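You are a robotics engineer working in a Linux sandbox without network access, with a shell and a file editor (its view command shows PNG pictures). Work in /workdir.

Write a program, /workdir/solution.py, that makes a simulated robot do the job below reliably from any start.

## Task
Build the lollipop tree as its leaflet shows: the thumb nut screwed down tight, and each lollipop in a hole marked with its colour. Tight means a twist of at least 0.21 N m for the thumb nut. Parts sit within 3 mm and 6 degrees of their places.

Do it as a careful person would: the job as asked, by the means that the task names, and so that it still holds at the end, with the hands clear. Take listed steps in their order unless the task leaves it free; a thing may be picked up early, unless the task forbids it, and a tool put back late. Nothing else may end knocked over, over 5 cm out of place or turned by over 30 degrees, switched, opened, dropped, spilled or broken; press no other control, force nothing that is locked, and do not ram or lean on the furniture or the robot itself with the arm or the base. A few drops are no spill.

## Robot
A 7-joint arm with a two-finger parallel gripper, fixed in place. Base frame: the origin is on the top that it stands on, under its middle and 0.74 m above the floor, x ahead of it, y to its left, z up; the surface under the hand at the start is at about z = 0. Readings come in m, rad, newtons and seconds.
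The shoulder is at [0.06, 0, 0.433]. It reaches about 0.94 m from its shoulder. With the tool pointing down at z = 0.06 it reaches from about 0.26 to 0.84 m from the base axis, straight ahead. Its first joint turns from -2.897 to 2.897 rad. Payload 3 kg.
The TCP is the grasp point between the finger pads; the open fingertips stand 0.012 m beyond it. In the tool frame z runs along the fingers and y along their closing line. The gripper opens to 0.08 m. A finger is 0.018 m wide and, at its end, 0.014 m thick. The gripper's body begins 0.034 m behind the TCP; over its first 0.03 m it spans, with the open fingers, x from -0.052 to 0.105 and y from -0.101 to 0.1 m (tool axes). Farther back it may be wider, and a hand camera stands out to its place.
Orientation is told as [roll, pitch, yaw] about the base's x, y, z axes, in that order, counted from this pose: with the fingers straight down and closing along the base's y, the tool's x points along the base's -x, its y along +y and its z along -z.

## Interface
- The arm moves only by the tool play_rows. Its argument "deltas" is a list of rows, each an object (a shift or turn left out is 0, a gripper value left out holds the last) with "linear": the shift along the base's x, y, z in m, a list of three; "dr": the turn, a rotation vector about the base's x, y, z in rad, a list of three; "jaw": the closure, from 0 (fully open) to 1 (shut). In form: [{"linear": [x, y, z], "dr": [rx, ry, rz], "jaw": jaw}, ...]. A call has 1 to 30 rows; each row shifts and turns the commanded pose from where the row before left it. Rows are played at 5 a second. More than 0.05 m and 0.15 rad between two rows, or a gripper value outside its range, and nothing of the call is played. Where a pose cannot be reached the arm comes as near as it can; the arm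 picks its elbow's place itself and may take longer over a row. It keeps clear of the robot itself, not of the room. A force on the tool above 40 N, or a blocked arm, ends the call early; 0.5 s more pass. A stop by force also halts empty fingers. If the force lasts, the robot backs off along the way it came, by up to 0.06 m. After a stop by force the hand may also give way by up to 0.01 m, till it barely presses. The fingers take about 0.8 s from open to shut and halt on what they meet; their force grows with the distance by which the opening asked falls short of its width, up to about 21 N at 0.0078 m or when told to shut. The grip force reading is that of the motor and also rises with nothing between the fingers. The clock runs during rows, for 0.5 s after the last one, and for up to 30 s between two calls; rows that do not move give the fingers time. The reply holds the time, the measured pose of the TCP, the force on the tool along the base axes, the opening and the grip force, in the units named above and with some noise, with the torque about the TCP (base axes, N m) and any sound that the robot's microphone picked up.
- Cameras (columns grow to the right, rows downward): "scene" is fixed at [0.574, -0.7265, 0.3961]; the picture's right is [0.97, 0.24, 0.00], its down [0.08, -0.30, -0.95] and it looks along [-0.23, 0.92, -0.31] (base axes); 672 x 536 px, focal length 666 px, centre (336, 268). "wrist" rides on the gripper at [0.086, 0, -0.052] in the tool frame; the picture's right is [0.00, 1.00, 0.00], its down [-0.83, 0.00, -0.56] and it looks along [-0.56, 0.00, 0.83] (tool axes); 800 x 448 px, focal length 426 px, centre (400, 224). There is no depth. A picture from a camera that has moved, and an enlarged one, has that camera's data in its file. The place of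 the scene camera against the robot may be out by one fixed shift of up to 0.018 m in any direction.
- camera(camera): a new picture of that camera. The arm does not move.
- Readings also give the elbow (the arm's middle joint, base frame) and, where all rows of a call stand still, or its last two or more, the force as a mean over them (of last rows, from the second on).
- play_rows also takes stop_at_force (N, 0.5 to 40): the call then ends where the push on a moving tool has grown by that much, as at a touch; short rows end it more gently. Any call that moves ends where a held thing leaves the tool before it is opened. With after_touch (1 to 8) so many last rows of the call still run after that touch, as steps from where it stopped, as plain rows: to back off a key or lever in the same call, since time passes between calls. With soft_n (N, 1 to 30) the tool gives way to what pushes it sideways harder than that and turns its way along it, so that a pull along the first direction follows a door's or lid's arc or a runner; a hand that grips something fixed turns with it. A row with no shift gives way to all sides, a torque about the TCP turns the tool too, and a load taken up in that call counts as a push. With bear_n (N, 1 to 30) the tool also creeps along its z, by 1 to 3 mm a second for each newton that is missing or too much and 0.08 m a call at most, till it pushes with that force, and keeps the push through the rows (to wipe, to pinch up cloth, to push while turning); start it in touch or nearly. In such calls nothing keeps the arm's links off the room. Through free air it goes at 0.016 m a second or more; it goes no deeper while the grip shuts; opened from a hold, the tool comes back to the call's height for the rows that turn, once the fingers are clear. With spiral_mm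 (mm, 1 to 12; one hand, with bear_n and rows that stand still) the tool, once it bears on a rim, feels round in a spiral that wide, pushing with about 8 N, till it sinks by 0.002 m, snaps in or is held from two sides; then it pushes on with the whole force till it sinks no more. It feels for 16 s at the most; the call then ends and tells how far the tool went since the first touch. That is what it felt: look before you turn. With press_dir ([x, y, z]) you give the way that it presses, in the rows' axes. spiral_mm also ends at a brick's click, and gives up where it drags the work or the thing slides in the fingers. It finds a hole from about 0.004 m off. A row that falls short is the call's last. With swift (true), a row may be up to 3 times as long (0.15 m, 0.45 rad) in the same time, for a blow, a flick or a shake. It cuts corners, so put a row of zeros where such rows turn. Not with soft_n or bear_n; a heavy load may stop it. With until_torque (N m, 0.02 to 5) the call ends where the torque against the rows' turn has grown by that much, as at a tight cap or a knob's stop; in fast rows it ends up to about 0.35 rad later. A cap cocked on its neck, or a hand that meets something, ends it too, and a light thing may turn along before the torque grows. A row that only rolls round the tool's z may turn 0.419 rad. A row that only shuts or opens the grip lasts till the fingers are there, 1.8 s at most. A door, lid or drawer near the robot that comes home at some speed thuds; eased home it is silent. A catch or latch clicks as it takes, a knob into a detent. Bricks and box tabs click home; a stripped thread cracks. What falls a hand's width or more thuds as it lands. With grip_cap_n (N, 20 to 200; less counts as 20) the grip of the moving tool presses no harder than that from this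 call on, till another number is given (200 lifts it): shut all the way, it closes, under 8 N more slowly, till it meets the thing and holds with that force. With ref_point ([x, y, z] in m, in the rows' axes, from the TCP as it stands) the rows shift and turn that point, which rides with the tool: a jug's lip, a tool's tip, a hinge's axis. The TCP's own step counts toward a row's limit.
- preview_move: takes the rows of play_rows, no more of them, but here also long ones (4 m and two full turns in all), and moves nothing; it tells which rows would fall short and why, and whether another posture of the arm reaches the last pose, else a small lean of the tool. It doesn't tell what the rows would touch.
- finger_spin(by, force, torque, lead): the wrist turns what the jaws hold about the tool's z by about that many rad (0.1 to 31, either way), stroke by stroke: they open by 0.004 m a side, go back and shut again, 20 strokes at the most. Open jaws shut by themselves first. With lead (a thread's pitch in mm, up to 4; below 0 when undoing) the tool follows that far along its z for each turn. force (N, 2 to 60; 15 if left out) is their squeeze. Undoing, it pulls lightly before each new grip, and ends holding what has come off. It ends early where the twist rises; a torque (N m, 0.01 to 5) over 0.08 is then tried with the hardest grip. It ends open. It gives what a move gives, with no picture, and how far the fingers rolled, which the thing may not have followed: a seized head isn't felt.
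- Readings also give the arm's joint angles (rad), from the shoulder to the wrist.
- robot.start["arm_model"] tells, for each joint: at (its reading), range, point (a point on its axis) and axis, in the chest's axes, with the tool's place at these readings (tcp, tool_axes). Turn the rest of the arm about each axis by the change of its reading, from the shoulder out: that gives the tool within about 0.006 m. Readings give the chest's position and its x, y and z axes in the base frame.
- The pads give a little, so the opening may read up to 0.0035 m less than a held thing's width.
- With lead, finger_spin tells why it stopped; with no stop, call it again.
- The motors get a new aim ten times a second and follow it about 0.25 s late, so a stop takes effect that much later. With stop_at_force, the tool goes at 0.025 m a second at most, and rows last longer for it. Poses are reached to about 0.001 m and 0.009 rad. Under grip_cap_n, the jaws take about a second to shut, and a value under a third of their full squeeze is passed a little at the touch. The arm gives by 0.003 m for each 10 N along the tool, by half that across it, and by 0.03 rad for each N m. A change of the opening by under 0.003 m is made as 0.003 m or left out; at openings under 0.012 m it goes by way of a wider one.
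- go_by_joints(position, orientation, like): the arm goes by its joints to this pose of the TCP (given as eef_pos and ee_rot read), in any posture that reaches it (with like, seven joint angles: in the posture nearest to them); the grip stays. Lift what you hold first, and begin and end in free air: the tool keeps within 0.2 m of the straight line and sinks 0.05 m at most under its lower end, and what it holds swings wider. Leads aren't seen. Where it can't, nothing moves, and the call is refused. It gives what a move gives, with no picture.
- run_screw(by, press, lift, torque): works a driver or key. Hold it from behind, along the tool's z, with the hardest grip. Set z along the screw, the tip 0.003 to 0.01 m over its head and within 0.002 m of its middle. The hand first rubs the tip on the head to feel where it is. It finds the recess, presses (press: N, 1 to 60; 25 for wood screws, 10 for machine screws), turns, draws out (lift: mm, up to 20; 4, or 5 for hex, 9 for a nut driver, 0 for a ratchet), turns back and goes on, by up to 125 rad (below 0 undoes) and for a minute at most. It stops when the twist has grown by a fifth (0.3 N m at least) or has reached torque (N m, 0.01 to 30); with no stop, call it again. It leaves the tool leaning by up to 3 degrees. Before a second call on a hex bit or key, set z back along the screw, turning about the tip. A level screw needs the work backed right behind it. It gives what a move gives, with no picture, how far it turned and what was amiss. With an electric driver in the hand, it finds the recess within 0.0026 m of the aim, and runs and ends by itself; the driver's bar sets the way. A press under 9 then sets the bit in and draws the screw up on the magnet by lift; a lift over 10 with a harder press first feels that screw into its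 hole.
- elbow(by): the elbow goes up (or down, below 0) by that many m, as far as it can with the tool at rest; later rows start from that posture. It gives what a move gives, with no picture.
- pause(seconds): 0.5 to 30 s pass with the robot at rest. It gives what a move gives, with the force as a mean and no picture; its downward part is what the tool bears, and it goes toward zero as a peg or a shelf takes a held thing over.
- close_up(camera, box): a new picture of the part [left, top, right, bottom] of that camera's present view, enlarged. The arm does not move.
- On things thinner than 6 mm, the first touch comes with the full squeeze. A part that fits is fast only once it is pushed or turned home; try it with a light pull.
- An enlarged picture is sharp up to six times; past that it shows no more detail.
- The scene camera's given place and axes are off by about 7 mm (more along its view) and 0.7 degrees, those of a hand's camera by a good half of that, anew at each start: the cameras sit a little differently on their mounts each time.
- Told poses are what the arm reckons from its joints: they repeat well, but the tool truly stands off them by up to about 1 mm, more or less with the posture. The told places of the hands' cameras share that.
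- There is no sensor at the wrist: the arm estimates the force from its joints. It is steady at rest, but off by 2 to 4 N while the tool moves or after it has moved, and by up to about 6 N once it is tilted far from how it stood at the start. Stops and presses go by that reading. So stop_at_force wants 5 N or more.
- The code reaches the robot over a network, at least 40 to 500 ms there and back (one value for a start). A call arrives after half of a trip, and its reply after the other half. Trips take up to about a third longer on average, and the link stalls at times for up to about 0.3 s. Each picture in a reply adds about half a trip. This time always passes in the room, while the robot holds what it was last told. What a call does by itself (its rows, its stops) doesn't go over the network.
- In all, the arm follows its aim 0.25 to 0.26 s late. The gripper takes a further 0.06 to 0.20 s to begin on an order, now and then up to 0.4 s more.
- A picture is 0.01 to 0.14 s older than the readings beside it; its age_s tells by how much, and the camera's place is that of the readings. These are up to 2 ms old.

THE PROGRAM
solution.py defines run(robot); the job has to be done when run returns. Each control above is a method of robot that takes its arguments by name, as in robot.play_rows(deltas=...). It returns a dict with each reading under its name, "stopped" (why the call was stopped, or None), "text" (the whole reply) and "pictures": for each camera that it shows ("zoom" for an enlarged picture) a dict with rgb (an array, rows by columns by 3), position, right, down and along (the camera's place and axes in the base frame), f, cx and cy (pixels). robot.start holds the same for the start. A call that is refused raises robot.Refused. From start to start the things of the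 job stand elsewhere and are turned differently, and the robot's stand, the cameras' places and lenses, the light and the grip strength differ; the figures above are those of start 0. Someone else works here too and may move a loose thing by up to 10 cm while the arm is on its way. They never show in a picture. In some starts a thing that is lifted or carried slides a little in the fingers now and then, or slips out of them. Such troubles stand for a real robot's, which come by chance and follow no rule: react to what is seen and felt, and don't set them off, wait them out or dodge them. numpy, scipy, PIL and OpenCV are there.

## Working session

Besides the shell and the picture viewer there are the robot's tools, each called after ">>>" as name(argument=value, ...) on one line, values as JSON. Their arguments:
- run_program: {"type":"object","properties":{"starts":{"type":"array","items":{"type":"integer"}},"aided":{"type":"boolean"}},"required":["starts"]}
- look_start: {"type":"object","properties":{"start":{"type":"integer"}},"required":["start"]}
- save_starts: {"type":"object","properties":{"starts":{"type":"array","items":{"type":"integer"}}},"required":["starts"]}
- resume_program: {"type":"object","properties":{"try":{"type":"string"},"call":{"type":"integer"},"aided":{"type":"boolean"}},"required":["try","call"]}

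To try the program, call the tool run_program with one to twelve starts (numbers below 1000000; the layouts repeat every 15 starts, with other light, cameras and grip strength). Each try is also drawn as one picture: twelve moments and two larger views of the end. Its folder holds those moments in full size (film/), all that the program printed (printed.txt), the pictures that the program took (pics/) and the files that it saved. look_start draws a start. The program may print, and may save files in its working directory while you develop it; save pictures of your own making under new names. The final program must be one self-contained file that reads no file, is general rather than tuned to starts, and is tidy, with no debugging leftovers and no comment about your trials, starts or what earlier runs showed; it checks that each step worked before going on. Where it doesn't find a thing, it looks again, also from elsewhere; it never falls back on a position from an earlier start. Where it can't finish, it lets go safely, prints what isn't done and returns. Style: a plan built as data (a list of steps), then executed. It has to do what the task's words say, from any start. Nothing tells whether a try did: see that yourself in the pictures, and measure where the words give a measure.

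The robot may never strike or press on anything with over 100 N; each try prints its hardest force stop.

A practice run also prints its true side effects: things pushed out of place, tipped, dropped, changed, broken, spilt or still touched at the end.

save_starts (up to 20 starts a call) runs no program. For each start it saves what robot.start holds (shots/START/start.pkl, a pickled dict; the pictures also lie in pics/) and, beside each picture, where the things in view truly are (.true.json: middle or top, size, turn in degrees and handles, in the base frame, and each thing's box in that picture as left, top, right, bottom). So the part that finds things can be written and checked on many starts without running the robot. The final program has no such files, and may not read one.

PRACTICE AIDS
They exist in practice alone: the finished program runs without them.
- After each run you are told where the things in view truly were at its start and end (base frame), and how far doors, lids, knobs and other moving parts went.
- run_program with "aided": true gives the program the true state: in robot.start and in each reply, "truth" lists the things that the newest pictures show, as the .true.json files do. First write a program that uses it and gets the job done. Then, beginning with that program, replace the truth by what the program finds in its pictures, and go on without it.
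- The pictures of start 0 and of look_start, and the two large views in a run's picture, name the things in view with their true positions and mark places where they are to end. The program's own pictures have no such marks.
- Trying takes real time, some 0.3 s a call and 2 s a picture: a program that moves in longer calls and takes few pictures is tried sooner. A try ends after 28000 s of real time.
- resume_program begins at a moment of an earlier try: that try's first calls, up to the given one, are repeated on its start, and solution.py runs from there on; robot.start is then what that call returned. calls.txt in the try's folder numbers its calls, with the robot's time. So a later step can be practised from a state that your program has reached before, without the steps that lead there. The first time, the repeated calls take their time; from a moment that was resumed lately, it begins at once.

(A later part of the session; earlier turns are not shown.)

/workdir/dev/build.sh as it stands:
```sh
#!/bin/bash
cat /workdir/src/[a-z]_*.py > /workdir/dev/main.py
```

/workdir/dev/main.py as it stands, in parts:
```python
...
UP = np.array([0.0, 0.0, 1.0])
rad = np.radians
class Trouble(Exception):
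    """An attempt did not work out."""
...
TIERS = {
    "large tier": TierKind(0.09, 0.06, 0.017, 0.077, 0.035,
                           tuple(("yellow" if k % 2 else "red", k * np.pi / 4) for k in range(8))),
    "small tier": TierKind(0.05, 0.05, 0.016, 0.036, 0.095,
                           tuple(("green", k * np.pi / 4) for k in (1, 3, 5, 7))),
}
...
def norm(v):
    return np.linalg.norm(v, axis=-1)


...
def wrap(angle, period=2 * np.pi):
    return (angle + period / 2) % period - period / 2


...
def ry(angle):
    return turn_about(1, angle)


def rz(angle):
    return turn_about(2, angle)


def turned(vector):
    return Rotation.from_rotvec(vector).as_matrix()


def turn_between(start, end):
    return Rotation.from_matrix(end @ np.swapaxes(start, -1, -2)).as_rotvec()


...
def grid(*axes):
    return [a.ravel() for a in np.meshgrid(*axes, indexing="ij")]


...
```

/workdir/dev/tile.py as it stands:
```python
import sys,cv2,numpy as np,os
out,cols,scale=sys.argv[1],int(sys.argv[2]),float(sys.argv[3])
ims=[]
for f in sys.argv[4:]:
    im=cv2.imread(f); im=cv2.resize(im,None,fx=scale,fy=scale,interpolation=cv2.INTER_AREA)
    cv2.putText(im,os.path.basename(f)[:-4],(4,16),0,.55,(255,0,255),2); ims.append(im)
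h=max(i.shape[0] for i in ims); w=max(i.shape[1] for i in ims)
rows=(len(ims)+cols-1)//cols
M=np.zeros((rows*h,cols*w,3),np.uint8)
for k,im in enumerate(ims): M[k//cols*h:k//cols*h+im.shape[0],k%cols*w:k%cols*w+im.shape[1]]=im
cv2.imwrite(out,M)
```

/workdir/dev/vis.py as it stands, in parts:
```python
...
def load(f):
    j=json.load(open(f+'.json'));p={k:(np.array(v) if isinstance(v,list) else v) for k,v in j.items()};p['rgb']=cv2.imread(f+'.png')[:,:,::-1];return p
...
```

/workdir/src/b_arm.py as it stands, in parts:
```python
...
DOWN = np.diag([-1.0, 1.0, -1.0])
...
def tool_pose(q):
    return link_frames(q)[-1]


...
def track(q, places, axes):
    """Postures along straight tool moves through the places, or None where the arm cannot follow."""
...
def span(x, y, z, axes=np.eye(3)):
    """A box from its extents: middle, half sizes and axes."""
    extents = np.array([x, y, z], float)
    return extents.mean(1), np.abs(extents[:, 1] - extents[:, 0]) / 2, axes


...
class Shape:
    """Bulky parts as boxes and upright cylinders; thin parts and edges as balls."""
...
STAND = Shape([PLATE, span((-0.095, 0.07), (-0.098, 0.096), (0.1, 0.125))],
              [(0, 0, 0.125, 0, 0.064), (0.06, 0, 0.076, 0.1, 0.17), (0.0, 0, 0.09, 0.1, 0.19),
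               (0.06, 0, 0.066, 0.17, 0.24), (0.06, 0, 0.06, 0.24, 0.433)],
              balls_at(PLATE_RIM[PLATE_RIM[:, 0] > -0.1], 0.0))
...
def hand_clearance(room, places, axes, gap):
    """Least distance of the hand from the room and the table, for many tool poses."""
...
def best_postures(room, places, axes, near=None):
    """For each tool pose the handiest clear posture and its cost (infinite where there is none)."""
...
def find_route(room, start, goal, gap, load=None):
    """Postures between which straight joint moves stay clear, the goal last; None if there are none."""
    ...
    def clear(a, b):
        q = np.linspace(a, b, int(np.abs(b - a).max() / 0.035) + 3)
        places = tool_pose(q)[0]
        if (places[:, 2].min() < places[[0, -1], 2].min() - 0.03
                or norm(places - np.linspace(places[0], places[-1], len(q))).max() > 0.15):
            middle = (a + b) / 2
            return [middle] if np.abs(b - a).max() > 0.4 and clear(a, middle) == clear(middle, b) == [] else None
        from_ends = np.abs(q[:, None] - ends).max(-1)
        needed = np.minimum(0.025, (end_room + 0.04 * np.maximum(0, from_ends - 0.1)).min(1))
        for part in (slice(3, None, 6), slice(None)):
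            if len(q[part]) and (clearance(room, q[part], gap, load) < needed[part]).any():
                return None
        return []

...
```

View /workdir/start0/pics/000_scene.png

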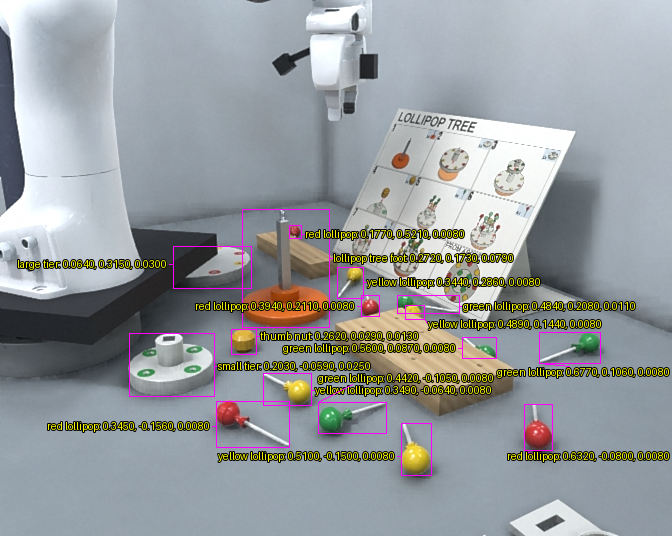

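View /workdir/start0/pics/000_wrist.png

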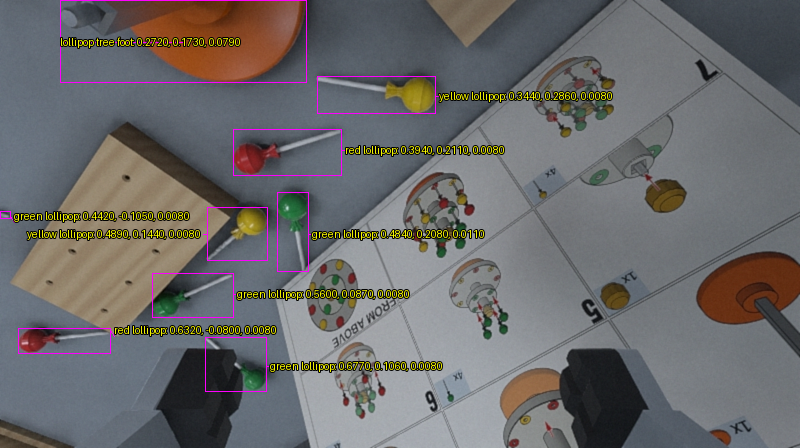

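```bash
cd /workdir; python3 - <<'E'
import json,pickle
for s in (8,13):
    for c in ('scene','wrist'):
        t=json.load(open(f'shots/{s}/pics/000_{c}.true.json'))
        print(s,c,type(t))
        for x in (t if isinstance(t,list) else t['things']): print('  ',x)
E
```

```text
8 scene <class 'dict'>
   {'name': 'lollipop tree foot', 'centre': [0.408, -0.03, 0.079], 'size': [0.132, 0.132, 0.158], 'yaw': -49.0, 'tilt': 0, 'foot_top_z': [0.0, 0.158], 'box': [227, 209, 316, 330]}
   {'name': 'large tier', 'centre': [0.257, 0.131, 0.03], 'size': [0.18, 0.18, 0.06], 'yaw': -58.0, 'tilt': 0, 'foot_top_z': [0.0, 0.06], 'box': [187, 218, 289, 274]}
   {'name': 'small tier', 'centre': [0.483, -0.198, 0.025], 'size': [0.1, 0.1, 0.05], 'yaw': 135.0, 'tilt': 0, 'foot_top_z': [0.0, 0.05], 'box': [222, 340, 304, 406]}
   {'name': 'red lollipop', 'centre': [0.525, 0.054, 0.008], 'size': [0.027, 0.027, 0.094], 'yaw': 112.0, 'tilt': 82, 'foot_top_z': [-0.014, 0.031], 'box': [337, 287, 393, 305]}
   {'name': 'yellow lollipop', 'centre': [0.151, 0.36, 0.008], 'size': [0.027, 0.027, 0.094], 'yaw': 96.0, 'tilt': 82, 'foot_top_z': [-0.014, 0.031], 'box': [227, 193, 271, 206]}
   {'name': 'red lollipop', 'centre': [0.332, -0.173, 0.008], 'size': [0.027, 0.027, 0.094], 'yaw': -117.0, 'tilt': 82, 'foot_top_z': [-0.014, 0.031], 'box': [144, 332, 204, 352]}
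   {'name': 'yellow lollipop', 'centre': [0.523, 0.107, 0.008], 'size': [0.027, 0.027, 0.094], 'yaw': -7.0, 'tilt': 82, 'foot_top_z': [-0.014, 0.031], 'box': [366, 260, 382, 293]}
   {'name': 'red lollipop', 'centre': [0.394, 0.412, 0.008], 'size': [0.027, 0.027, 0.094], 'yaw': 154.0, 'tilt': 82, 'foot_top_z': [-0.014, 0.031], 'box': [352, 205, 368, 219]}
   {'name': 'yellow lollipop', 'centre': [0.829, -0.08, 0.008], 'size': [0.027, 0.027, 0.094], 'yaw': 1.0, 'tilt': 82, 'foot_top_z': [-0.014, 0.031], 'box': [542, 358, 583, 418]}
   {'name': 'red lollipop', 'centre': [0.208, 0.307, 0.008], 'size': [0.027, 0.027, 0.094], 'yaw': 75.0, 'tilt': 82, 'foot_top_z': [-0.014, 0.031], 'box': [253, 207, 273, 221]}
   {'name': 'yellow lollipop', 'centre': [0.693, -0.003, 0.008], 'size': [0.027, 0.027, 0.094], 'yaw': 35.0, 'tilt': 82, 'foot_top_z': [-0.014, 0.031], 'box': [453, 321, 474, 354]}
   {'name': 'green lollipop', 'centre': [0.615, 0.048, 0.008], 'size': [0.027, 0.027, 0.094], 'yaw': 92.0, 'tilt': 82, 'foot_top_z': [-0.014, 0.031], 'box': [397, 298, 447, 322]}
   {'name': 'green lollipop', 'centre': [0.763, -0.244, 0.009], 'size': [0.027, 0.027, 0.094], 'yaw': -127.0, 'tilt': 82, 'foot_top_z': [-0.011, 0.029], 'box': [449, 434, 523, 486]}
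   {'name': 'green lollipop', 'centre': [0.557, -0.141, 0.009], 'size': [0.027, 0.027, 0.094], 'yaw': -62.0, 'tilt': 82, 'foot_top_z': [-0.011, 0.029], 'box': [323, 337, 344, 392]}
   {'name': 'green lollipop', 'centre': [0.478, 0.184, 0.009], 'size': [0.027, 0.027, 0.094], 'yaw': 40.0, 'tilt': 82, 'foot_top_z': [-0.011, 0.029], 'box': [339, 249, 389, 264]}
   {'name': 'thumb nut', 'centre': [0.548, -0.367, 0.013], 'size': [0.032, 0.032, 0.026], 'yaw': 77.0, 'tilt': 0, 'foot_top_z': [0.0, 0.026], 'box': [223, 463, 256, 499]}
8 wrist <class 'dict'>
   {'name': 'lollipop tree foot', 'centre': [0.408, -0.03, 0.079], 'size': [0.132, 0.132, 0.158], 'yaw': -49.0, 'tilt': 0, 'foot_top_z': [0.0, 0.158], 'box': [0, 0, 90, 25]}
   {'name': 'large tier', 'centre': [0.257, 0.131, 0.03], 'size': [0.18, 0.18, 0.06], 'yaw': -58.0, 'tilt': 0, 'foot_top_z': [0.0, 0.06]}
   {'name': 'small tier', 'centre': [0.483, -0.198, 0.025], 'size': [0.1, 0.1, 0.05], 'yaw': 135.0, 'tilt': 0, 'foot_top_z': [0.0, 0.05]}
   {'name': 'red lollipop', 'centre': [0.525, 0.054, 0.008], 'size': [0.027, 0.027, 0.094], 'yaw': 112.0, 'tilt': 82, 'foot_top_z': [-0.014, 0.031], 'box': [159, 28, 195, 149]}
   {'name': 'yellow lollipop', 'centre': [0.151, 0.36, 0.008], 'size': [0.027, 0.027, 0.094], 'yaw': 96.0, 'tilt': 82, 'foot_top_z': [-0.014, 0.031]}
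   {'name': 'red lollipop', 'centre': [0.332, -0.173, 0.008], 'size': [0.027, 0.027, 0.094], 'yaw': -117.0, 'tilt': 82, 'foot_top_z': [-0.014, 0.031]}
   {'name': 'yellow lollipop', 'centre': [0.523, 0.107, 0.008], 'size': [0.027, 0.027, 0.094], 'yaw': -7.0, 'tilt': 82, 'foot_top_z': [-0.014, 0.031], 'box': [191, 57, 289, 109]}
   {'name': 'red lollipop', 'centre': [0.394, 0.412, 0.008], 'size': [0.027, 0.027, 0.094], 'yaw': 154.0, 'tilt': 82, 'foot_top_z': [-0.014, 0.031]}
   {'name': 'yellow lollipop', 'centre': [0.829, -0.08, 0.008], 'size': [0.027, 0.027, 0.094], 'yaw': 1.0, 'tilt': 82, 'foot_top_z': [-0.014, 0.031], 'box': [114, 325, 169, 353]}
   {'name': 'red lollipop', 'centre': [0.208, 0.307, 0.008], 'size': [0.027, 0.027, 0.094], 'yaw': 75.0, 'tilt': 82, 'foot_top_z': [-0.014, 0.031]}
   {'name': 'yellow lollipop', 'centre': [0.693, -0.003, 0.008], 'size': [0.027, 0.027, 0.094], 'yaw': 35.0, 'tilt': 82, 'foot_top_z': [-0.014, 0.031], 'box': [118, 245, 213, 274]}
   {'name': 'green lollipop', 'centre': [0.615, 0.048, 0.008], 'size': [0.027, 0.027, 0.094], 'yaw': 92.0, 'tilt': 82, 'foot_top_z': [-0.014, 0.031], 'box': [171, 144, 210, 233]}
   {'name': 'green lollipop', 'centre': [0.763, -0.244, 0.009], 'size': [0.027, 0.027, 0.094], 'yaw': -127.0, 'tilt': 82, 'foot_top_z': [-0.011, 0.029], 'box': [0, 309, 17, 332]}
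   {'name': 'green lollipop', 'centre': [0.557, -0.141, 0.009], 'size': [0.027, 0.027, 0.094], 'yaw': -62.0, 'tilt': 82, 'foot_top_z': [-0.011, 0.029]}
   {'name': 'green lollipop', 'centre': [0.478, 0.184, 0.009], 'size': [0.027, 0.027, 0.094], 'yaw': 40.0, 'tilt': 82, 'foot_top_z': [-0.011, 0.029], 'box': [275, 0, 370, 76]}
   {'name': 'thumb nut', 'centre': [0.548, -0.367, 0.013], 'size': [0.032, 0.032, 0.026], 'yaw': 77.0, 'tilt': 0, 'foot_top_z': [0.0, 0.026]}
13 scene <class 'dict'>
   {'name': 'lollipop tree foot', 'centre': [0.414, 0.032, 0.079], 'size': [0.132, 0.132, 0.158], 'yaw': -45.0, 'tilt': 0, 'foot_top_z': [0.0, 0.158], 'box': [331, 241, 401, 334]}
   {'name': 'large tier', 'centre': [0.251, 0.139, 0.03], 'size': [0.18, 0.18, 0.06], 'yaw': -43.0, 'tilt': 0, 'foot_top_z': [0.0, 0.06], 'box': [286, 270, 362, 310]}
   {'name': 'small tier', 'centre': [0.585, -0.312, 0.025], 'size': [0.1, 0.1, 0.05], 'yaw': 66.0, 'tilt': 0, 'foot_top_z': [0.0, 0.05], 'box': [305, 380, 390, 448]}
   {'name': 'red lollipop', 'centre': [0.585, 0.059, 0.008], 'size': [0.027, 0.027, 0.094], 'yaw': -46.0, 'tilt': 82, 'foot_top_z': [-0.014, 0.031], 'box': [457, 317, 477, 333]}
   {'name': 'yellow lollipop', 'centre': [0.438, 0.249, 0.008], 'size': [0.027, 0.027, 0.094], 'yaw': 8.0, 'tilt': 82, 'foot_top_z': [-0.014, 0.031], 'box': [415, 283, 430, 305]}
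   {'name': 'red lollipop', 'centre': [0.775, -0.012, 0.008], 'size': [0.027, 0.027, 0.094], 'yaw': -17.0, 'tilt': 82, 'foot_top_z': [-0.014, 0.031], 'box': [556, 347, 575, 385]}
   {'name': 'yellow lollipop', 'centre': [0.528, 0.135, 0.008], 'size': [0.027, 0.027, 0.094], 'yaw': 58.0, 'tilt': 82, 'foot_top_z': [-0.014, 0.031], 'box': [438, 310, 453, 325]}
   {'name': 'red lollipop', 'centre': [0.208, 0.413, 0.008], 'size': [0.027, 0.027, 0.094], 'yaw': -152.0, 'tilt': 82, 'foot_top_z': [-0.014, 0.031], 'box': [361, 261, 380, 276]}
   {'name': 'yellow lollipop', 'centre': [0.655, -0.221, 0.008], 'size': [0.027, 0.027, 0.094], 'yaw': 68.0, 'tilt': 82, 'foot_top_z': [-0.014, 0.031], 'box': [421, 390, 454, 424]}
   {'name': 'red lollipop', 'centre': [0.336, 0.387, 0.008], 'size': [0.027, 0.027, 0.094], 'yaw': 93.0, 'tilt': 82, 'foot_top_z': [-0.014, 0.031], 'box': [401, 273, 423, 284]}
   {'name': 'yellow lollipop', 'centre': [0.476, -0.114, 0.008], 'size': [0.027, 0.027, 0.094], 'yaw': 26.0, 'tilt': 82, 'foot_top_z': [-0.014, 0.031], 'box': [335, 343, 371, 361]}
   {'name': 'green lollipop', 'centre': [0.513, -0.088, 0.008], 'size': [0.027, 0.027, 0.094], 'yaw': -109.0, 'tilt': 82, 'foot_top_z': [-0.014, 0.031], 'box': [369, 331, 391, 364]}
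   {'name': 'green lollipop', 'centre': [0.469, -0.267, 0.009], 'size': [0.027, 0.027, 0.094], 'yaw': 15.0, 'tilt': 82, 'foot_top_z': [-0.011, 0.029], 'box': [261, 366, 326, 392]}
   {'name': 'green lollipop', 'centre': [0.37, -0.146, 0.008], 'size': [0.027, 0.027, 0.094], 'yaw': 88.0, 'tilt': 82, 'foot_top_z': [-0.014, 0.031], 'box': [262, 331, 318, 348]}
   {'name': 'green lollipop', 'centre': [0.47, 0.173, 0.008], 'size': [0.027, 0.027, 0.094], 'yaw': -15.0, 'tilt': 82, 'foot_top_z': [-0.014, 0.031], 'box': [402, 298, 444, 311]}
   {'name': 'thumb nut', 'centre': [0.237, -0.157, 0.013], 'size': [0.032, 0.032, 0.026], 'yaw': -157.0, 'tilt': 0, 'foot_top_z': [0.0, 0.026], 'box': [218, 319, 236, 337]}
13 wrist <class 'dict'>
   {'name': 'lollipop tree foot', 'centre': [0.414, 0.032, 0.079], 'size': [0.132, 0.132, 0.158], 'yaw': -45.0, 'tilt': 0, 'foot_top_z': [0.0, 0.158], 'box': [458, 0, 626, 71]}
   {'name': 'large tier', 'centre': [0.251, 0.139, 0.03], 'size': [0.18, 0.18, 0.06], 'yaw': -43.0, 'tilt': 0, 'foot_top_z': [0.0, 0.06]}
   {'name': 'small tier', 'centre': [0.585, -0.312, 0.025], 'size': [0.1, 0.1, 0.05], 'yaw': 66.0, 'tilt': 0, 'foot_top_z': [0.0, 0.05], 'box': [119, 127, 228, 222]}
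   {'name': 'red lollipop', 'centre': [0.585, 0.059, 0.008], 'size': [0.027, 0.027, 0.094], 'yaw': -46.0, 'tilt': 82, 'foot_top_z': [-0.014, 0.031], 'box': [494, 158, 582, 200]}
   {'name': 'yellow lollipop', 'centre': [0.438, 0.249, 0.008], 'size': [0.027, 0.027, 0.094], 'yaw': 8.0, 'tilt': 82, 'foot_top_z': [-0.014, 0.031], 'box': [733, 15, 800, 52]}
   {'name': 'red lollipop', 'centre': [0.775, -0.012, 0.008], 'size': [0.027, 0.027, 0.094], 'yaw': -17.0, 'tilt': 82, 'foot_top_z': [-0.014, 0.031], 'box': [419, 297, 493, 318]}
   {'name': 'yellow lollipop', 'centre': [0.528, 0.135, 0.008], 'size': [0.027, 0.027, 0.094], 'yaw': 58.0, 'tilt': 82, 'foot_top_z': [-0.014, 0.031], 'box': [580, 93, 677, 154]}
   {'name': 'red lollipop', 'centre': [0.208, 0.413, 0.008], 'size': [0.027, 0.027, 0.094], 'yaw': -152.0, 'tilt': 82, 'foot_top_z': [-0.014, 0.031]}
   {'name': 'yellow lollipop', 'centre': [0.655, -0.221, 0.008], 'size': [0.027, 0.027, 0.094], 'yaw': 68.0, 'tilt': 82, 'foot_top_z': [-0.014, 0.031], 'box': [243, 204, 306, 260]}
   {'name': 'red lollipop', 'centre': [0.336, 0.387, 0.008], 'size': [0.027, 0.027, 0.094], 'yaw': 93.0, 'tilt': 82, 'foot_top_z': [-0.014, 0.031]}
   {'name': 'yellow lollipop', 'centre': [0.476, -0.114, 0.008], 'size': [0.027, 0.027, 0.094], 'yaw': 26.0, 'tilt': 82, 'foot_top_z': [-0.014, 0.031], 'box': [309, 50, 416, 82]}
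   {'name': 'green lollipop', 'centre': [0.513, -0.088, 0.008], 'size': [0.027, 0.027, 0.094], 'yaw': -109.0, 'tilt': 82, 'foot_top_z': [-0.014, 0.031], 'box': [358, 67, 434, 137]}
   {'name': 'green lollipop', 'centre': [0.469, -0.267, 0.009], 'size': [0.027, 0.027, 0.094], 'yaw': 15.0, 'tilt': 82, 'foot_top_z': [-0.011, 0.029], 'box': [146, 0, 220, 106]}
   {'name': 'green lollipop', 'centre': [0.37, -0.146, 0.008], 'size': [0.027, 0.027, 0.094], 'yaw': 88.0, 'tilt': 82, 'foot_top_z': [-0.014, 0.031]}
   {'name': 'green lollipop', 'centre': [0.47, 0.173, 0.008], 'size': [0.027, 0.027, 0.094], 'yaw': -15.0, 'tilt': 82, 'foot_top_z': [-0.014, 0.031], 'box': [657, 13, 714, 93]}
   {'name': 'thumb nut', 'centre': [0.237, -0.157, 0.013], 'size': [0.032, 0.032, 0.026], 'yaw': -157.0, 'tilt': 0, 'foot_top_z': [0.0, 0.026]}
```

```bash
cd /workdir; python3 dev/tile.py dev/t.png 2 1 runs/005_start8/pics/*wrist.png; ls runs/005_start8/pics runs/004_start0/pics
```

```text
runs/004_start0/pics:
000_scene.json
000_scene.png
000_wrist.json
000_wrist.png
004_zoom.json
004_zoom.png
005_zoom.json
005_zoom.png
007_zoom.json
007_zoom.png
008_zoom.json
008_zoom.png
011_zoom.json
011_zoom.png
012_zoom.json
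012_zoom.png
014_wrist.json
014_wrist.png
015_zoom.json
015_zoom.png
017_wrist.json
017_wrist.png
020_wrist.json
020_wrist.png
022_wrist.json
022_wrist.png
023_zoom.json
023_zoom.png
029_wrist.json
029_wrist.png
030_zoom.json
030_zoom.png
035_wrist.json
035_wrist.png
036_zoom.json
036_zoom.png
041_wrist.json
041_wrist.png
042_zoom.json
042_zoom.png
047_wrist.json
047_wrist.png
048_zoom.json
048_zoom.png
056_wrist.json
056_wrist.png
057_zoom.json
057_zoom.png
061_wrist.json
061_wrist.png
062_zoom.json
062_zoom.png
066_wrist.json
066_wrist.png
067_zoom.json
067_zoom.png
072_wrist.json
072_wrist.png
073_zoom.json
073_zoom.png
078_wrist.json
078_wrist.png
079_zoom.json
079_zoom.png

runs/005_start8/pics:
000_scene.json
000_scene.png
000_wrist.json
000_wrist.png
002_wrist.json
002_wrist.png
005_wrist.json
005_wrist.png
007_wrist.json
007_wrist.png
009_wrist.json
009_wrist.png
012_wrist.json
012_wrist.png
014_wrist.json
014_wrist.png
016_wrist.json
016_wrist.png
019_wrist.json
019_wrist.png
```

View /workdir/dev/t.png

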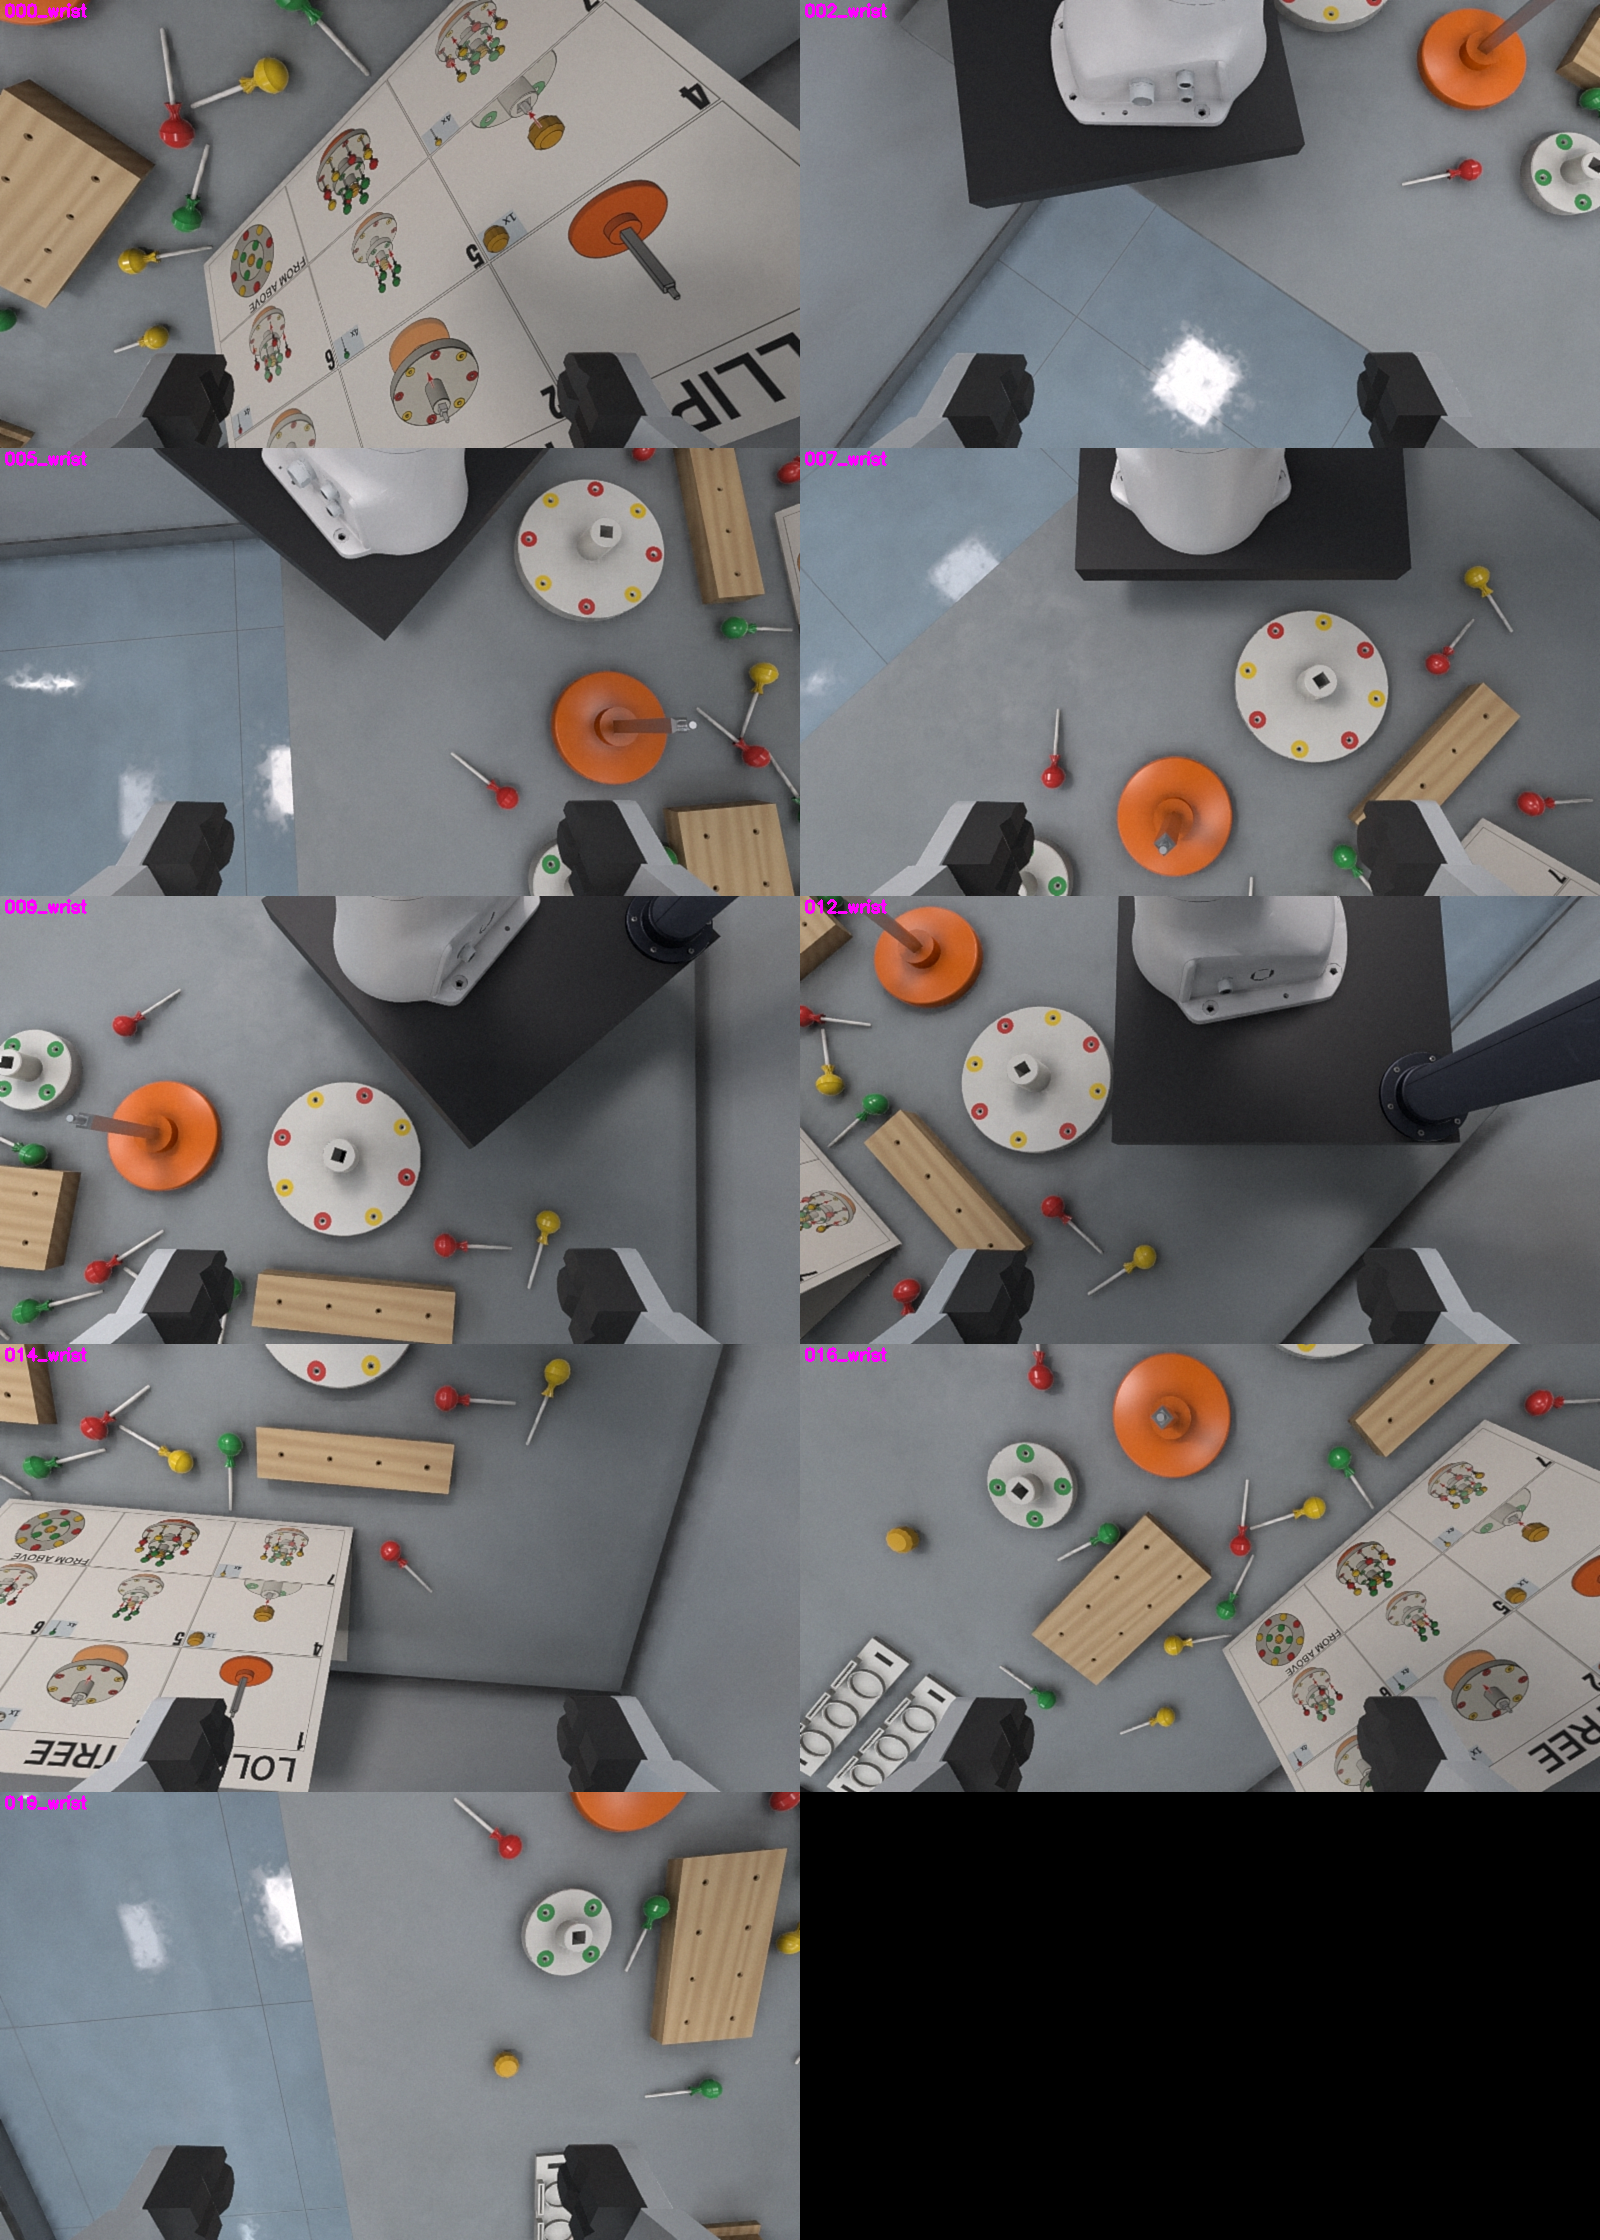

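```bash
cd /workdir; python3 - <<'E'
s=open('src/b_arm.py').read()
old=s[s.index("            middle = (a + b) / 2\n"):s.index("        from_ends =")]
new='''            if np.abs(b - a).max() < 0.4:
                return None
            halves = clear(a, (a + b) / 2), clear((a + b) / 2, b)
            return None if None in halves else halves[0] + [(a + b) / 2] + halves[1]
'''
s=s.replace(old,new)
open('src/b_arm.py','w').write(s)
E
cat > src/c_robot.py <<'E'
# ---------------------------------------------------------------- driving the robot

OPEN_GAP = 0.08


def floats(values):
    return [float(v) for v in values]


class Arm:
    """The robot, with its readings and its commanded pose kept track of."""

    def __init__(self, robot):
        self.robot = robot
        self.note(robot.start)
        self.aim = self.place, self.axes

    def note(self, reply):
        self.place = np.array(reply["eef_pos"])
        self.axes = Rotation.from_euler("xyz", reply["ee_rot"]).as_matrix() @ DOWN
        self.q = np.array(reply["joint angles"])
        self.gap, self.force = reply["finger_gap"], np.array(reply["ft_force"])

    def call(self, control, **arguments):
        try:
            reply = getattr(self.robot, control)(**arguments)
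        except self.robot.Refused as refusal:
            raise Trouble(f"{control} was refused: {refusal}") from None
        if "eef_pos" in reply:
            self.note(reply)
        return reply

    def play(self, rows, **options):
        """Plays rows of (shift, turn) or of ready fields; tells whether they were cut short."""
        reply = self.call("play_rows", deltas=rows, **options)
        for row in rows:
            self.aim = self.aim[0] + row.get("linear", 0), turned(row.get("dr", (0, 0, 0))) @ self.aim[1]
        cut = reply["stopped"] is not None or "out of reach" in reply["text"]
        if cut or "soft_n" in options or "bear_n" in options:
            self.aim = self.place, self.axes
        return cut

    def rows_to(self, place, axes=None, step=0.03):
        shift = place - self.aim[0]
        turn = np.zeros(3) if axes is None else turn_between(self.aim[1], axes)
        count = min(28, int(max(norm(shift) / step, norm(turn) / 0.12)) + 1)
        return [{"linear": floats(shift / count), "dr": floats(turn / count)} for _ in range(count)]

    def move(self, place, axes=None, step=0.03, still=0, **options):
        return self.play(self.rows_to(place, axes, step) + [{}] * still, **options)

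    def grip(self, gap, **options):
        self.play([{"jaw": float(np.clip(1 - gap / OPEN_GAP, 0, 1))}], **options)

    def go(self, q):
        place, axes = tool_pose(q)
        reply = self.call("go_by_joints", position=floats(place), like=floats(q),
                          orientation=floats(Rotation.from_matrix(axes @ DOWN).as_euler("xyz")))
        self.aim = place, axes
        if reply["stopped"] is not None:
            self.aim = self.place, self.axes
            raise Trouble("the arm was stopped on its way")

    def travel(self, room, goal, load=None):
        route = find_route(room, self.q, goal, self.gap, load)
        if route is None:
            raise Trouble("no free way")
        for q in route:
            self.go(q)


E
bash dev/build.sh
cat > dev/dbg.py <<'E'
import time,pickle,numpy as np
class Spy:
    """logs every call"""
    def __init__(s,robot,verbose=True):
        s.robot=robot;s.start=robot.start;s.Refused=robot.Refused;s.log=[('start',{},robot.start)];s.truth=robot.start.get('truth');s.verbose=verbose;s.n=0
    def __getattr__(s,n):
        def f(**k):
            s.n+=1
            try: r=getattr(s.robot,n)(**k)
            except s.Refused as e:
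                print('   #',s.n,n,'REFUSED',e);s.log.append((n,k,str(e)));raise
            s.log.append((n,k,r))
            if r.get('truth'): s.truth=r['truth']
            if s.verbose and 'eef_pos' in r:
                o={a:b for a,b in k.items() if a not in('deltas','like','position','orientation')}
                if 'deltas' in k:o['rows']=len(k['deltas'])
                print('   #',s.n,n,o,' | '.join(l for l in r['text'].split('\n') if not l.startswith(('chest','elbow','joints allow'))))
            return r
        return f
    def save(s): pickle.dump(s.log,open('log.pkl','wb'))
    def thing(s,name): return [t for t in s.truth if t['name']==name]
E
cat > solution.py <<'E'
import sys; sys.path.insert(0,'/workdir/dev')
from main import *
from dbg import Spy
import traceback
def tilted(az,pitch): return rz(az)@ry(pitch)@DOWN
def posture(arm,room,p,R):
    q,c=best_postures(room,np.array([p]),np.array([R]),arm.q); print('cost',c); return q[0]
def run(robot):
    spy=Spy(robot)
    try: test(spy)
    except Exception: traceback.print_exc(file=sys.stdout)
    spy.save()
def test(spy):
    arm=Arm(spy)
    T={t['name']:t for t in spy.truth}
    foot=np.array(T['lollipop tree foot']['centre'])*[1,1,0];fy=rad(T['lollipop tree foot']['yaw'])
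    room=Shape([span((-.21,.21),(0,.2),(0,.27))[:2]+(rz(rad(-45)),)],[(foot[0],foot[1],.02,0,.16)])
    room.boxes[0]=(np.array([.559,.18,0])+rz(rad(-45))@room.boxes[0][0],)+room.boxes[0][1:]
    for name in ('large tier','small tier'):
        K=TIERS[name];t=T[name];c=np.array(t['centre'])*[1,1,0];y=rad(t['yaw'])
        az,k,pitch=grid(np.arange(0,6.28,.2),np.arange(4),[rad(50)])
        turn=wrap(fy-y)+k*np.pi/2
        h=K.height-.012
        R1=tilted(az,pitch);R2=tilted(az+turn,pitch)
        P1=np.tile(c+h*UP,(len(az),1));P2=np.tile(foot+(h+K.seat)*UP,(len(az),1))
        q1,c1=best_postures(room,P1,R1);q2,c2=best_postures(Shape(room.boxes),P2,R2);q3,c3=best_postures(room,P2+.13*UP,R2)
        c1[hand_clearance(room+STAND,P1,R1,.06)<.005]=np.inf
        i=np.argmin(c1+c2+c3);print(name,az[i],turn[i],c1[i],c2[i],c3[i])
        pre=track(q1[i],[P1[i]+.07*UP],R1[i])[-1]
        arm.grip(.06);arm.travel(room,pre);spy.camera(camera='wrist')
        arm.move(P1[i],R1[i],still=1);spy.camera(camera='wrist');arm.grip(0);spy.camera(camera='wrist')
        arm.move(P1[i]+.18*UP,R1[i]);spy.camera(camera='wrist');print(spy.thing(name))
        top=foot+(h+.168)*UP
        over=track(q2[i],[top],R2[i])[-1]
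        arm.travel(room,over);arm.move(top,R2[i],still=2);spy.camera(camera='wrist');spy.camera(camera='scene');print(spy.thing(name))
        cut=arm.move(foot+(h+.125)*UP,R2[i],step=.004,stop_at_force=8);print('cut',cut,arm.place-foot-h*UP);spy.camera(camera='wrist')
        cut=arm.move(P2[i]-.004*UP,R2[i],step=.01,stop_at_force=10);print('cut',cut,arm.place-foot-h*UP);spy.camera(camera='wrist');spy.camera(camera='scene')
        arm.grip(.06);arm.move(arm.place-.06*R2[i][:,2]+.02*UP);spy.camera(camera='wrist');print(spy.thing(name))
        arm.move(arm.place+.1*UP)
    t=T['thumb nut'];c=np.array(t['centre'])*[1,1,0]
    R=DOWN;h=.016
    arm.travel(room,posture(arm,room,c+.08*UP,R));spy.camera(camera='wrist');arm.move(c+h*UP,R,still=1);arm.grip(0);spy.camera(camera='wrist')
    arm.move(c+.2*UP);top=foot+(h+.166)*UP
    arm.travel(room,posture(arm,room,top,R));arm.move(top,R,still=2);spy.camera(camera='wrist');spy.camera(camera='scene');print(spy.thing('thumb nut'))
    cut=arm.move(foot+(h+.14)*UP,R,step=.002,stop_at_force=6);print('cut',cut,arm.place-foot-h*UP);spy.camera(camera='wrist');print(spy.thing('thumb nut'))
    for i in range(4):
        r=arm.call('finger_spin',by=31,lead=1.25,torque=.3,force=15);spy.camera(camera='wrist');print(spy.thing('thumb nut'))
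        if r['stopped'] or 'twist' in r['text']: break
    arm.aim=arm.place,arm.axes
    arm.grip(.06);arm.move(arm.place+.08*UP);spy.camera(camera='wrist');spy.camera(camera='scene')
E
```

```text
(no output)
```

>>> run_program(starts=[8], aided=true)

```text
start 8: the program ran to its end; ended at 226 s after 67 calls; force stops 0; side effects: none; picture: runs/006_start8/film.png
truly, at the start (base frame, m): lollipop tree foot middle [0.408, -0.03, 0.079], turned -49.0 degrees; large tier middle [0.257, 0.131, 0.03], turned -58.0 degrees; small tier middle [0.483, -0.198, 0.025], turned 135.0 degrees; red lollipop middle [0.525, 0.054, 0.008], turned 112.0 degrees; yellow lollipop middle [0.151, 0.36, 0.008], turned 96.0 degrees; red lollipop middle [0.332, -0.173, 0.008], turned -117.0 degrees; yellow lollipop middle [0.523, 0.107, 0.008], turned -7.0 degrees; red lollipop middle [0.394, 0.412, 0.008], turned 154.0 degrees; yellow lollipop middle [0.829, -0.08, 0.008], turned 1.0 degrees; red lollipop middle [0.208, 0.307, 0.008], turned 75.0 degrees; yellow lollipop middle [0.693, -0.003, 0.008], turned 35.0 degrees; green lollipop middle [0.615, 0.048, 0.008], turned 92.0 degrees; green lollipop middle [0.763, -0.244, 0.009], turned -127.0 degrees; green lollipop middle [0.557, -0.141, 0.009], turned -62.0 degrees; green lollipop middle [0.478, 0.184, 0.009], turned 40.0 degrees; thumb nut middle [0.548, -0.367, 0.013], turned 77.0 degrees
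truly, at the end (base frame, m): lollipop tree foot middle [0.408, -0.031, 0.079], turned -49.0 degrees; large tier middle [0.408, -0.031, 0.065], turned -49.0 degrees; small tier middle [0.408, -0.031, 0.12], turned 131.0 degrees; red lollipop middle [0.525, 0.054, 0.008], turned 112.0 degrees; yellow lollipop middle [0.151, 0.36, 0.008], turned 96.0 degrees; red lollipop middle [0.332, -0.173, 0.008], turned -117.0 degrees; yellow lollipop middle [0.523, 0.107, 0.008], turned -7.0 degrees; red lollipop middle [0.394, 0.412, 0.008], turned 154.0 degrees; yellow lollipop middle [0.829, -0.08, 0.008], turned 1.0 degrees; yellow lollipop middle [0.693, -0.003, 0.008], turned 35.0 degrees; green lollipop middle [0.615, 0.048, 0.008], turned 92.0 degrees; green lollipop middle [0.763, -0.244, 0.009], turned -127.0 degrees; green lollipop middle [0.558, -0.14, 0.009], turned -7.0 degrees; green lollipop middle [0.478, 0.184, 0.009], turned 40.0 degrees; thumb nut middle [0.408, -0.031, 0.158], turned 53.0 degrees; wide lollipop block middle [0.633, -0.103, 0.014], turned -45.0 degrees
 now lies on the row's line, as far along as the tool got
cut True [ 0.0006 -0.0005  0.1529]
[{'name': 'thumb nut', 'centre': [0.408, -0.03, 0.165], 'size': [0.032, 0.032, 0.026], 'yaw': 77.0, 'tilt': 0, 'foot_top_z': [0.152, 0.178]}]
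   # 58 finger_spin {'by': 31, 'lead': 1.25, 'torque': 0.3, 'force': 15} clock: 124.3 | eef_pos: [0.4079, -0.0306, 0.1657] | ee_rot: [-0.002, -0.005, -2.626] | ft_force: [0.8, -0.6, -0.9] | mean force: [0.9, -0.53, -0.79] | moment: [0.02, 0.02, -0.06] | finger_gap: 0.0474 | grip_force: 0.0 | joint angles: [0.874, 0.188, -0.799, 2.829, 0.628, 0.229, 2.093] | fingers rolled: 18.326 | strokes: 7
[{'name': 'thumb nut', 'centre': [0.408, -0.03, 0.162], 'size': [0.032, 0.032, 0.026], 'yaw': 105.0, 'tilt': 0, 'foot_top_z': [0.149, 0.174]}]
   # 60 finger_spin {'by': 31, 'lead': 1.25, 'torque': 0.3, 'force': 15} clock: 187.8 | eef_pos: [0.408, -0.0305, 0.1633] | ee_rot: [-0.01, -0.012, -2.632] | ft_force: [-1.1, 0.6, -0.6] | mean force: [-0.37, 0.71, -1.14] | moment: [-0.18, -0.16, -0.1] | finger_gap: 0.0474 | grip_force: 0.0 | joint angles: [0.852, 0.197, -0.78, 2.82, 0.635, 0.241, 2.091] | fingers rolled: 15.708 | strokes: 6
[{'name': 'thumb nut', 'centre': [0.408, -0.03, 0.158], 'size': [0.032, 0.032, 0.026], 'yaw': -76.0, 'tilt': 0, 'foot_top_z': [0.146, 0.171]}]
   # 62 finger_spin {'by': 31, 'lead': 1.25, 'torque': 0.3, 'force': 15} clock: 223.8 | eef_pos: [0.4081, -0.0305, 0.1627] | ee_rot: [0.005, 0.014, 0.68] | ft_force: [1.0, -0.4, -1.3] | mean force: [1.14, -0.18, -1.01] | moment: [0.04, 0.06, -0.1] | finger_gap: 0.0474 | grip_force: 0.0 | joint angles: [0.106, 0.126, -0.168, 2.855, 0.087, 0.176, -0.826] | fingers rolled: 3.648 | strokes: 4 | stopped: the twist at the wrist rose to the torque asked for
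[{'name': 'thumb nut', 'centre': [0.408, -0.031, 0.158], 'size': [0.032, 0.032, 0.026], 'yaw': 53.0, 'tilt': 0, 'foot_top_z': [0.145, 0.17]}]
   # 64 play_rows {'rows': 1} clock: 224.9 | eef_pos: [0.408, -0.0305, 0.1626] | ee_rot: [0.005, 0.014, 0.68] | ft_force: [1.0, -0.4, -1.1] | mean force: [1.06, -0.39, -1.1] | moment: [0.05, 0.06, -0.11] | finger_gap: 0.0603 | grip_force: 0.1 | joint angles: [0.106, 0.126, -0.168, 2.855, 0.087, 0.176, -0.826]
   # 65 play_rows {'rows': 3} clock: 226.1 | eef_pos: [0.4071, -0.0303, 0.2428] | ee_rot: [0.005, 0.014, 0.68] | ft_force: [-0.7, 0.3, -0.7] | moment: [-0.1, -0.07, -0.04] | finger_gap: 0.0603 | grip_force: 0.1 | joint angles: [0.105, -0.199, -0.215, 2.878, -0.106, 0.473, -0.691]
```

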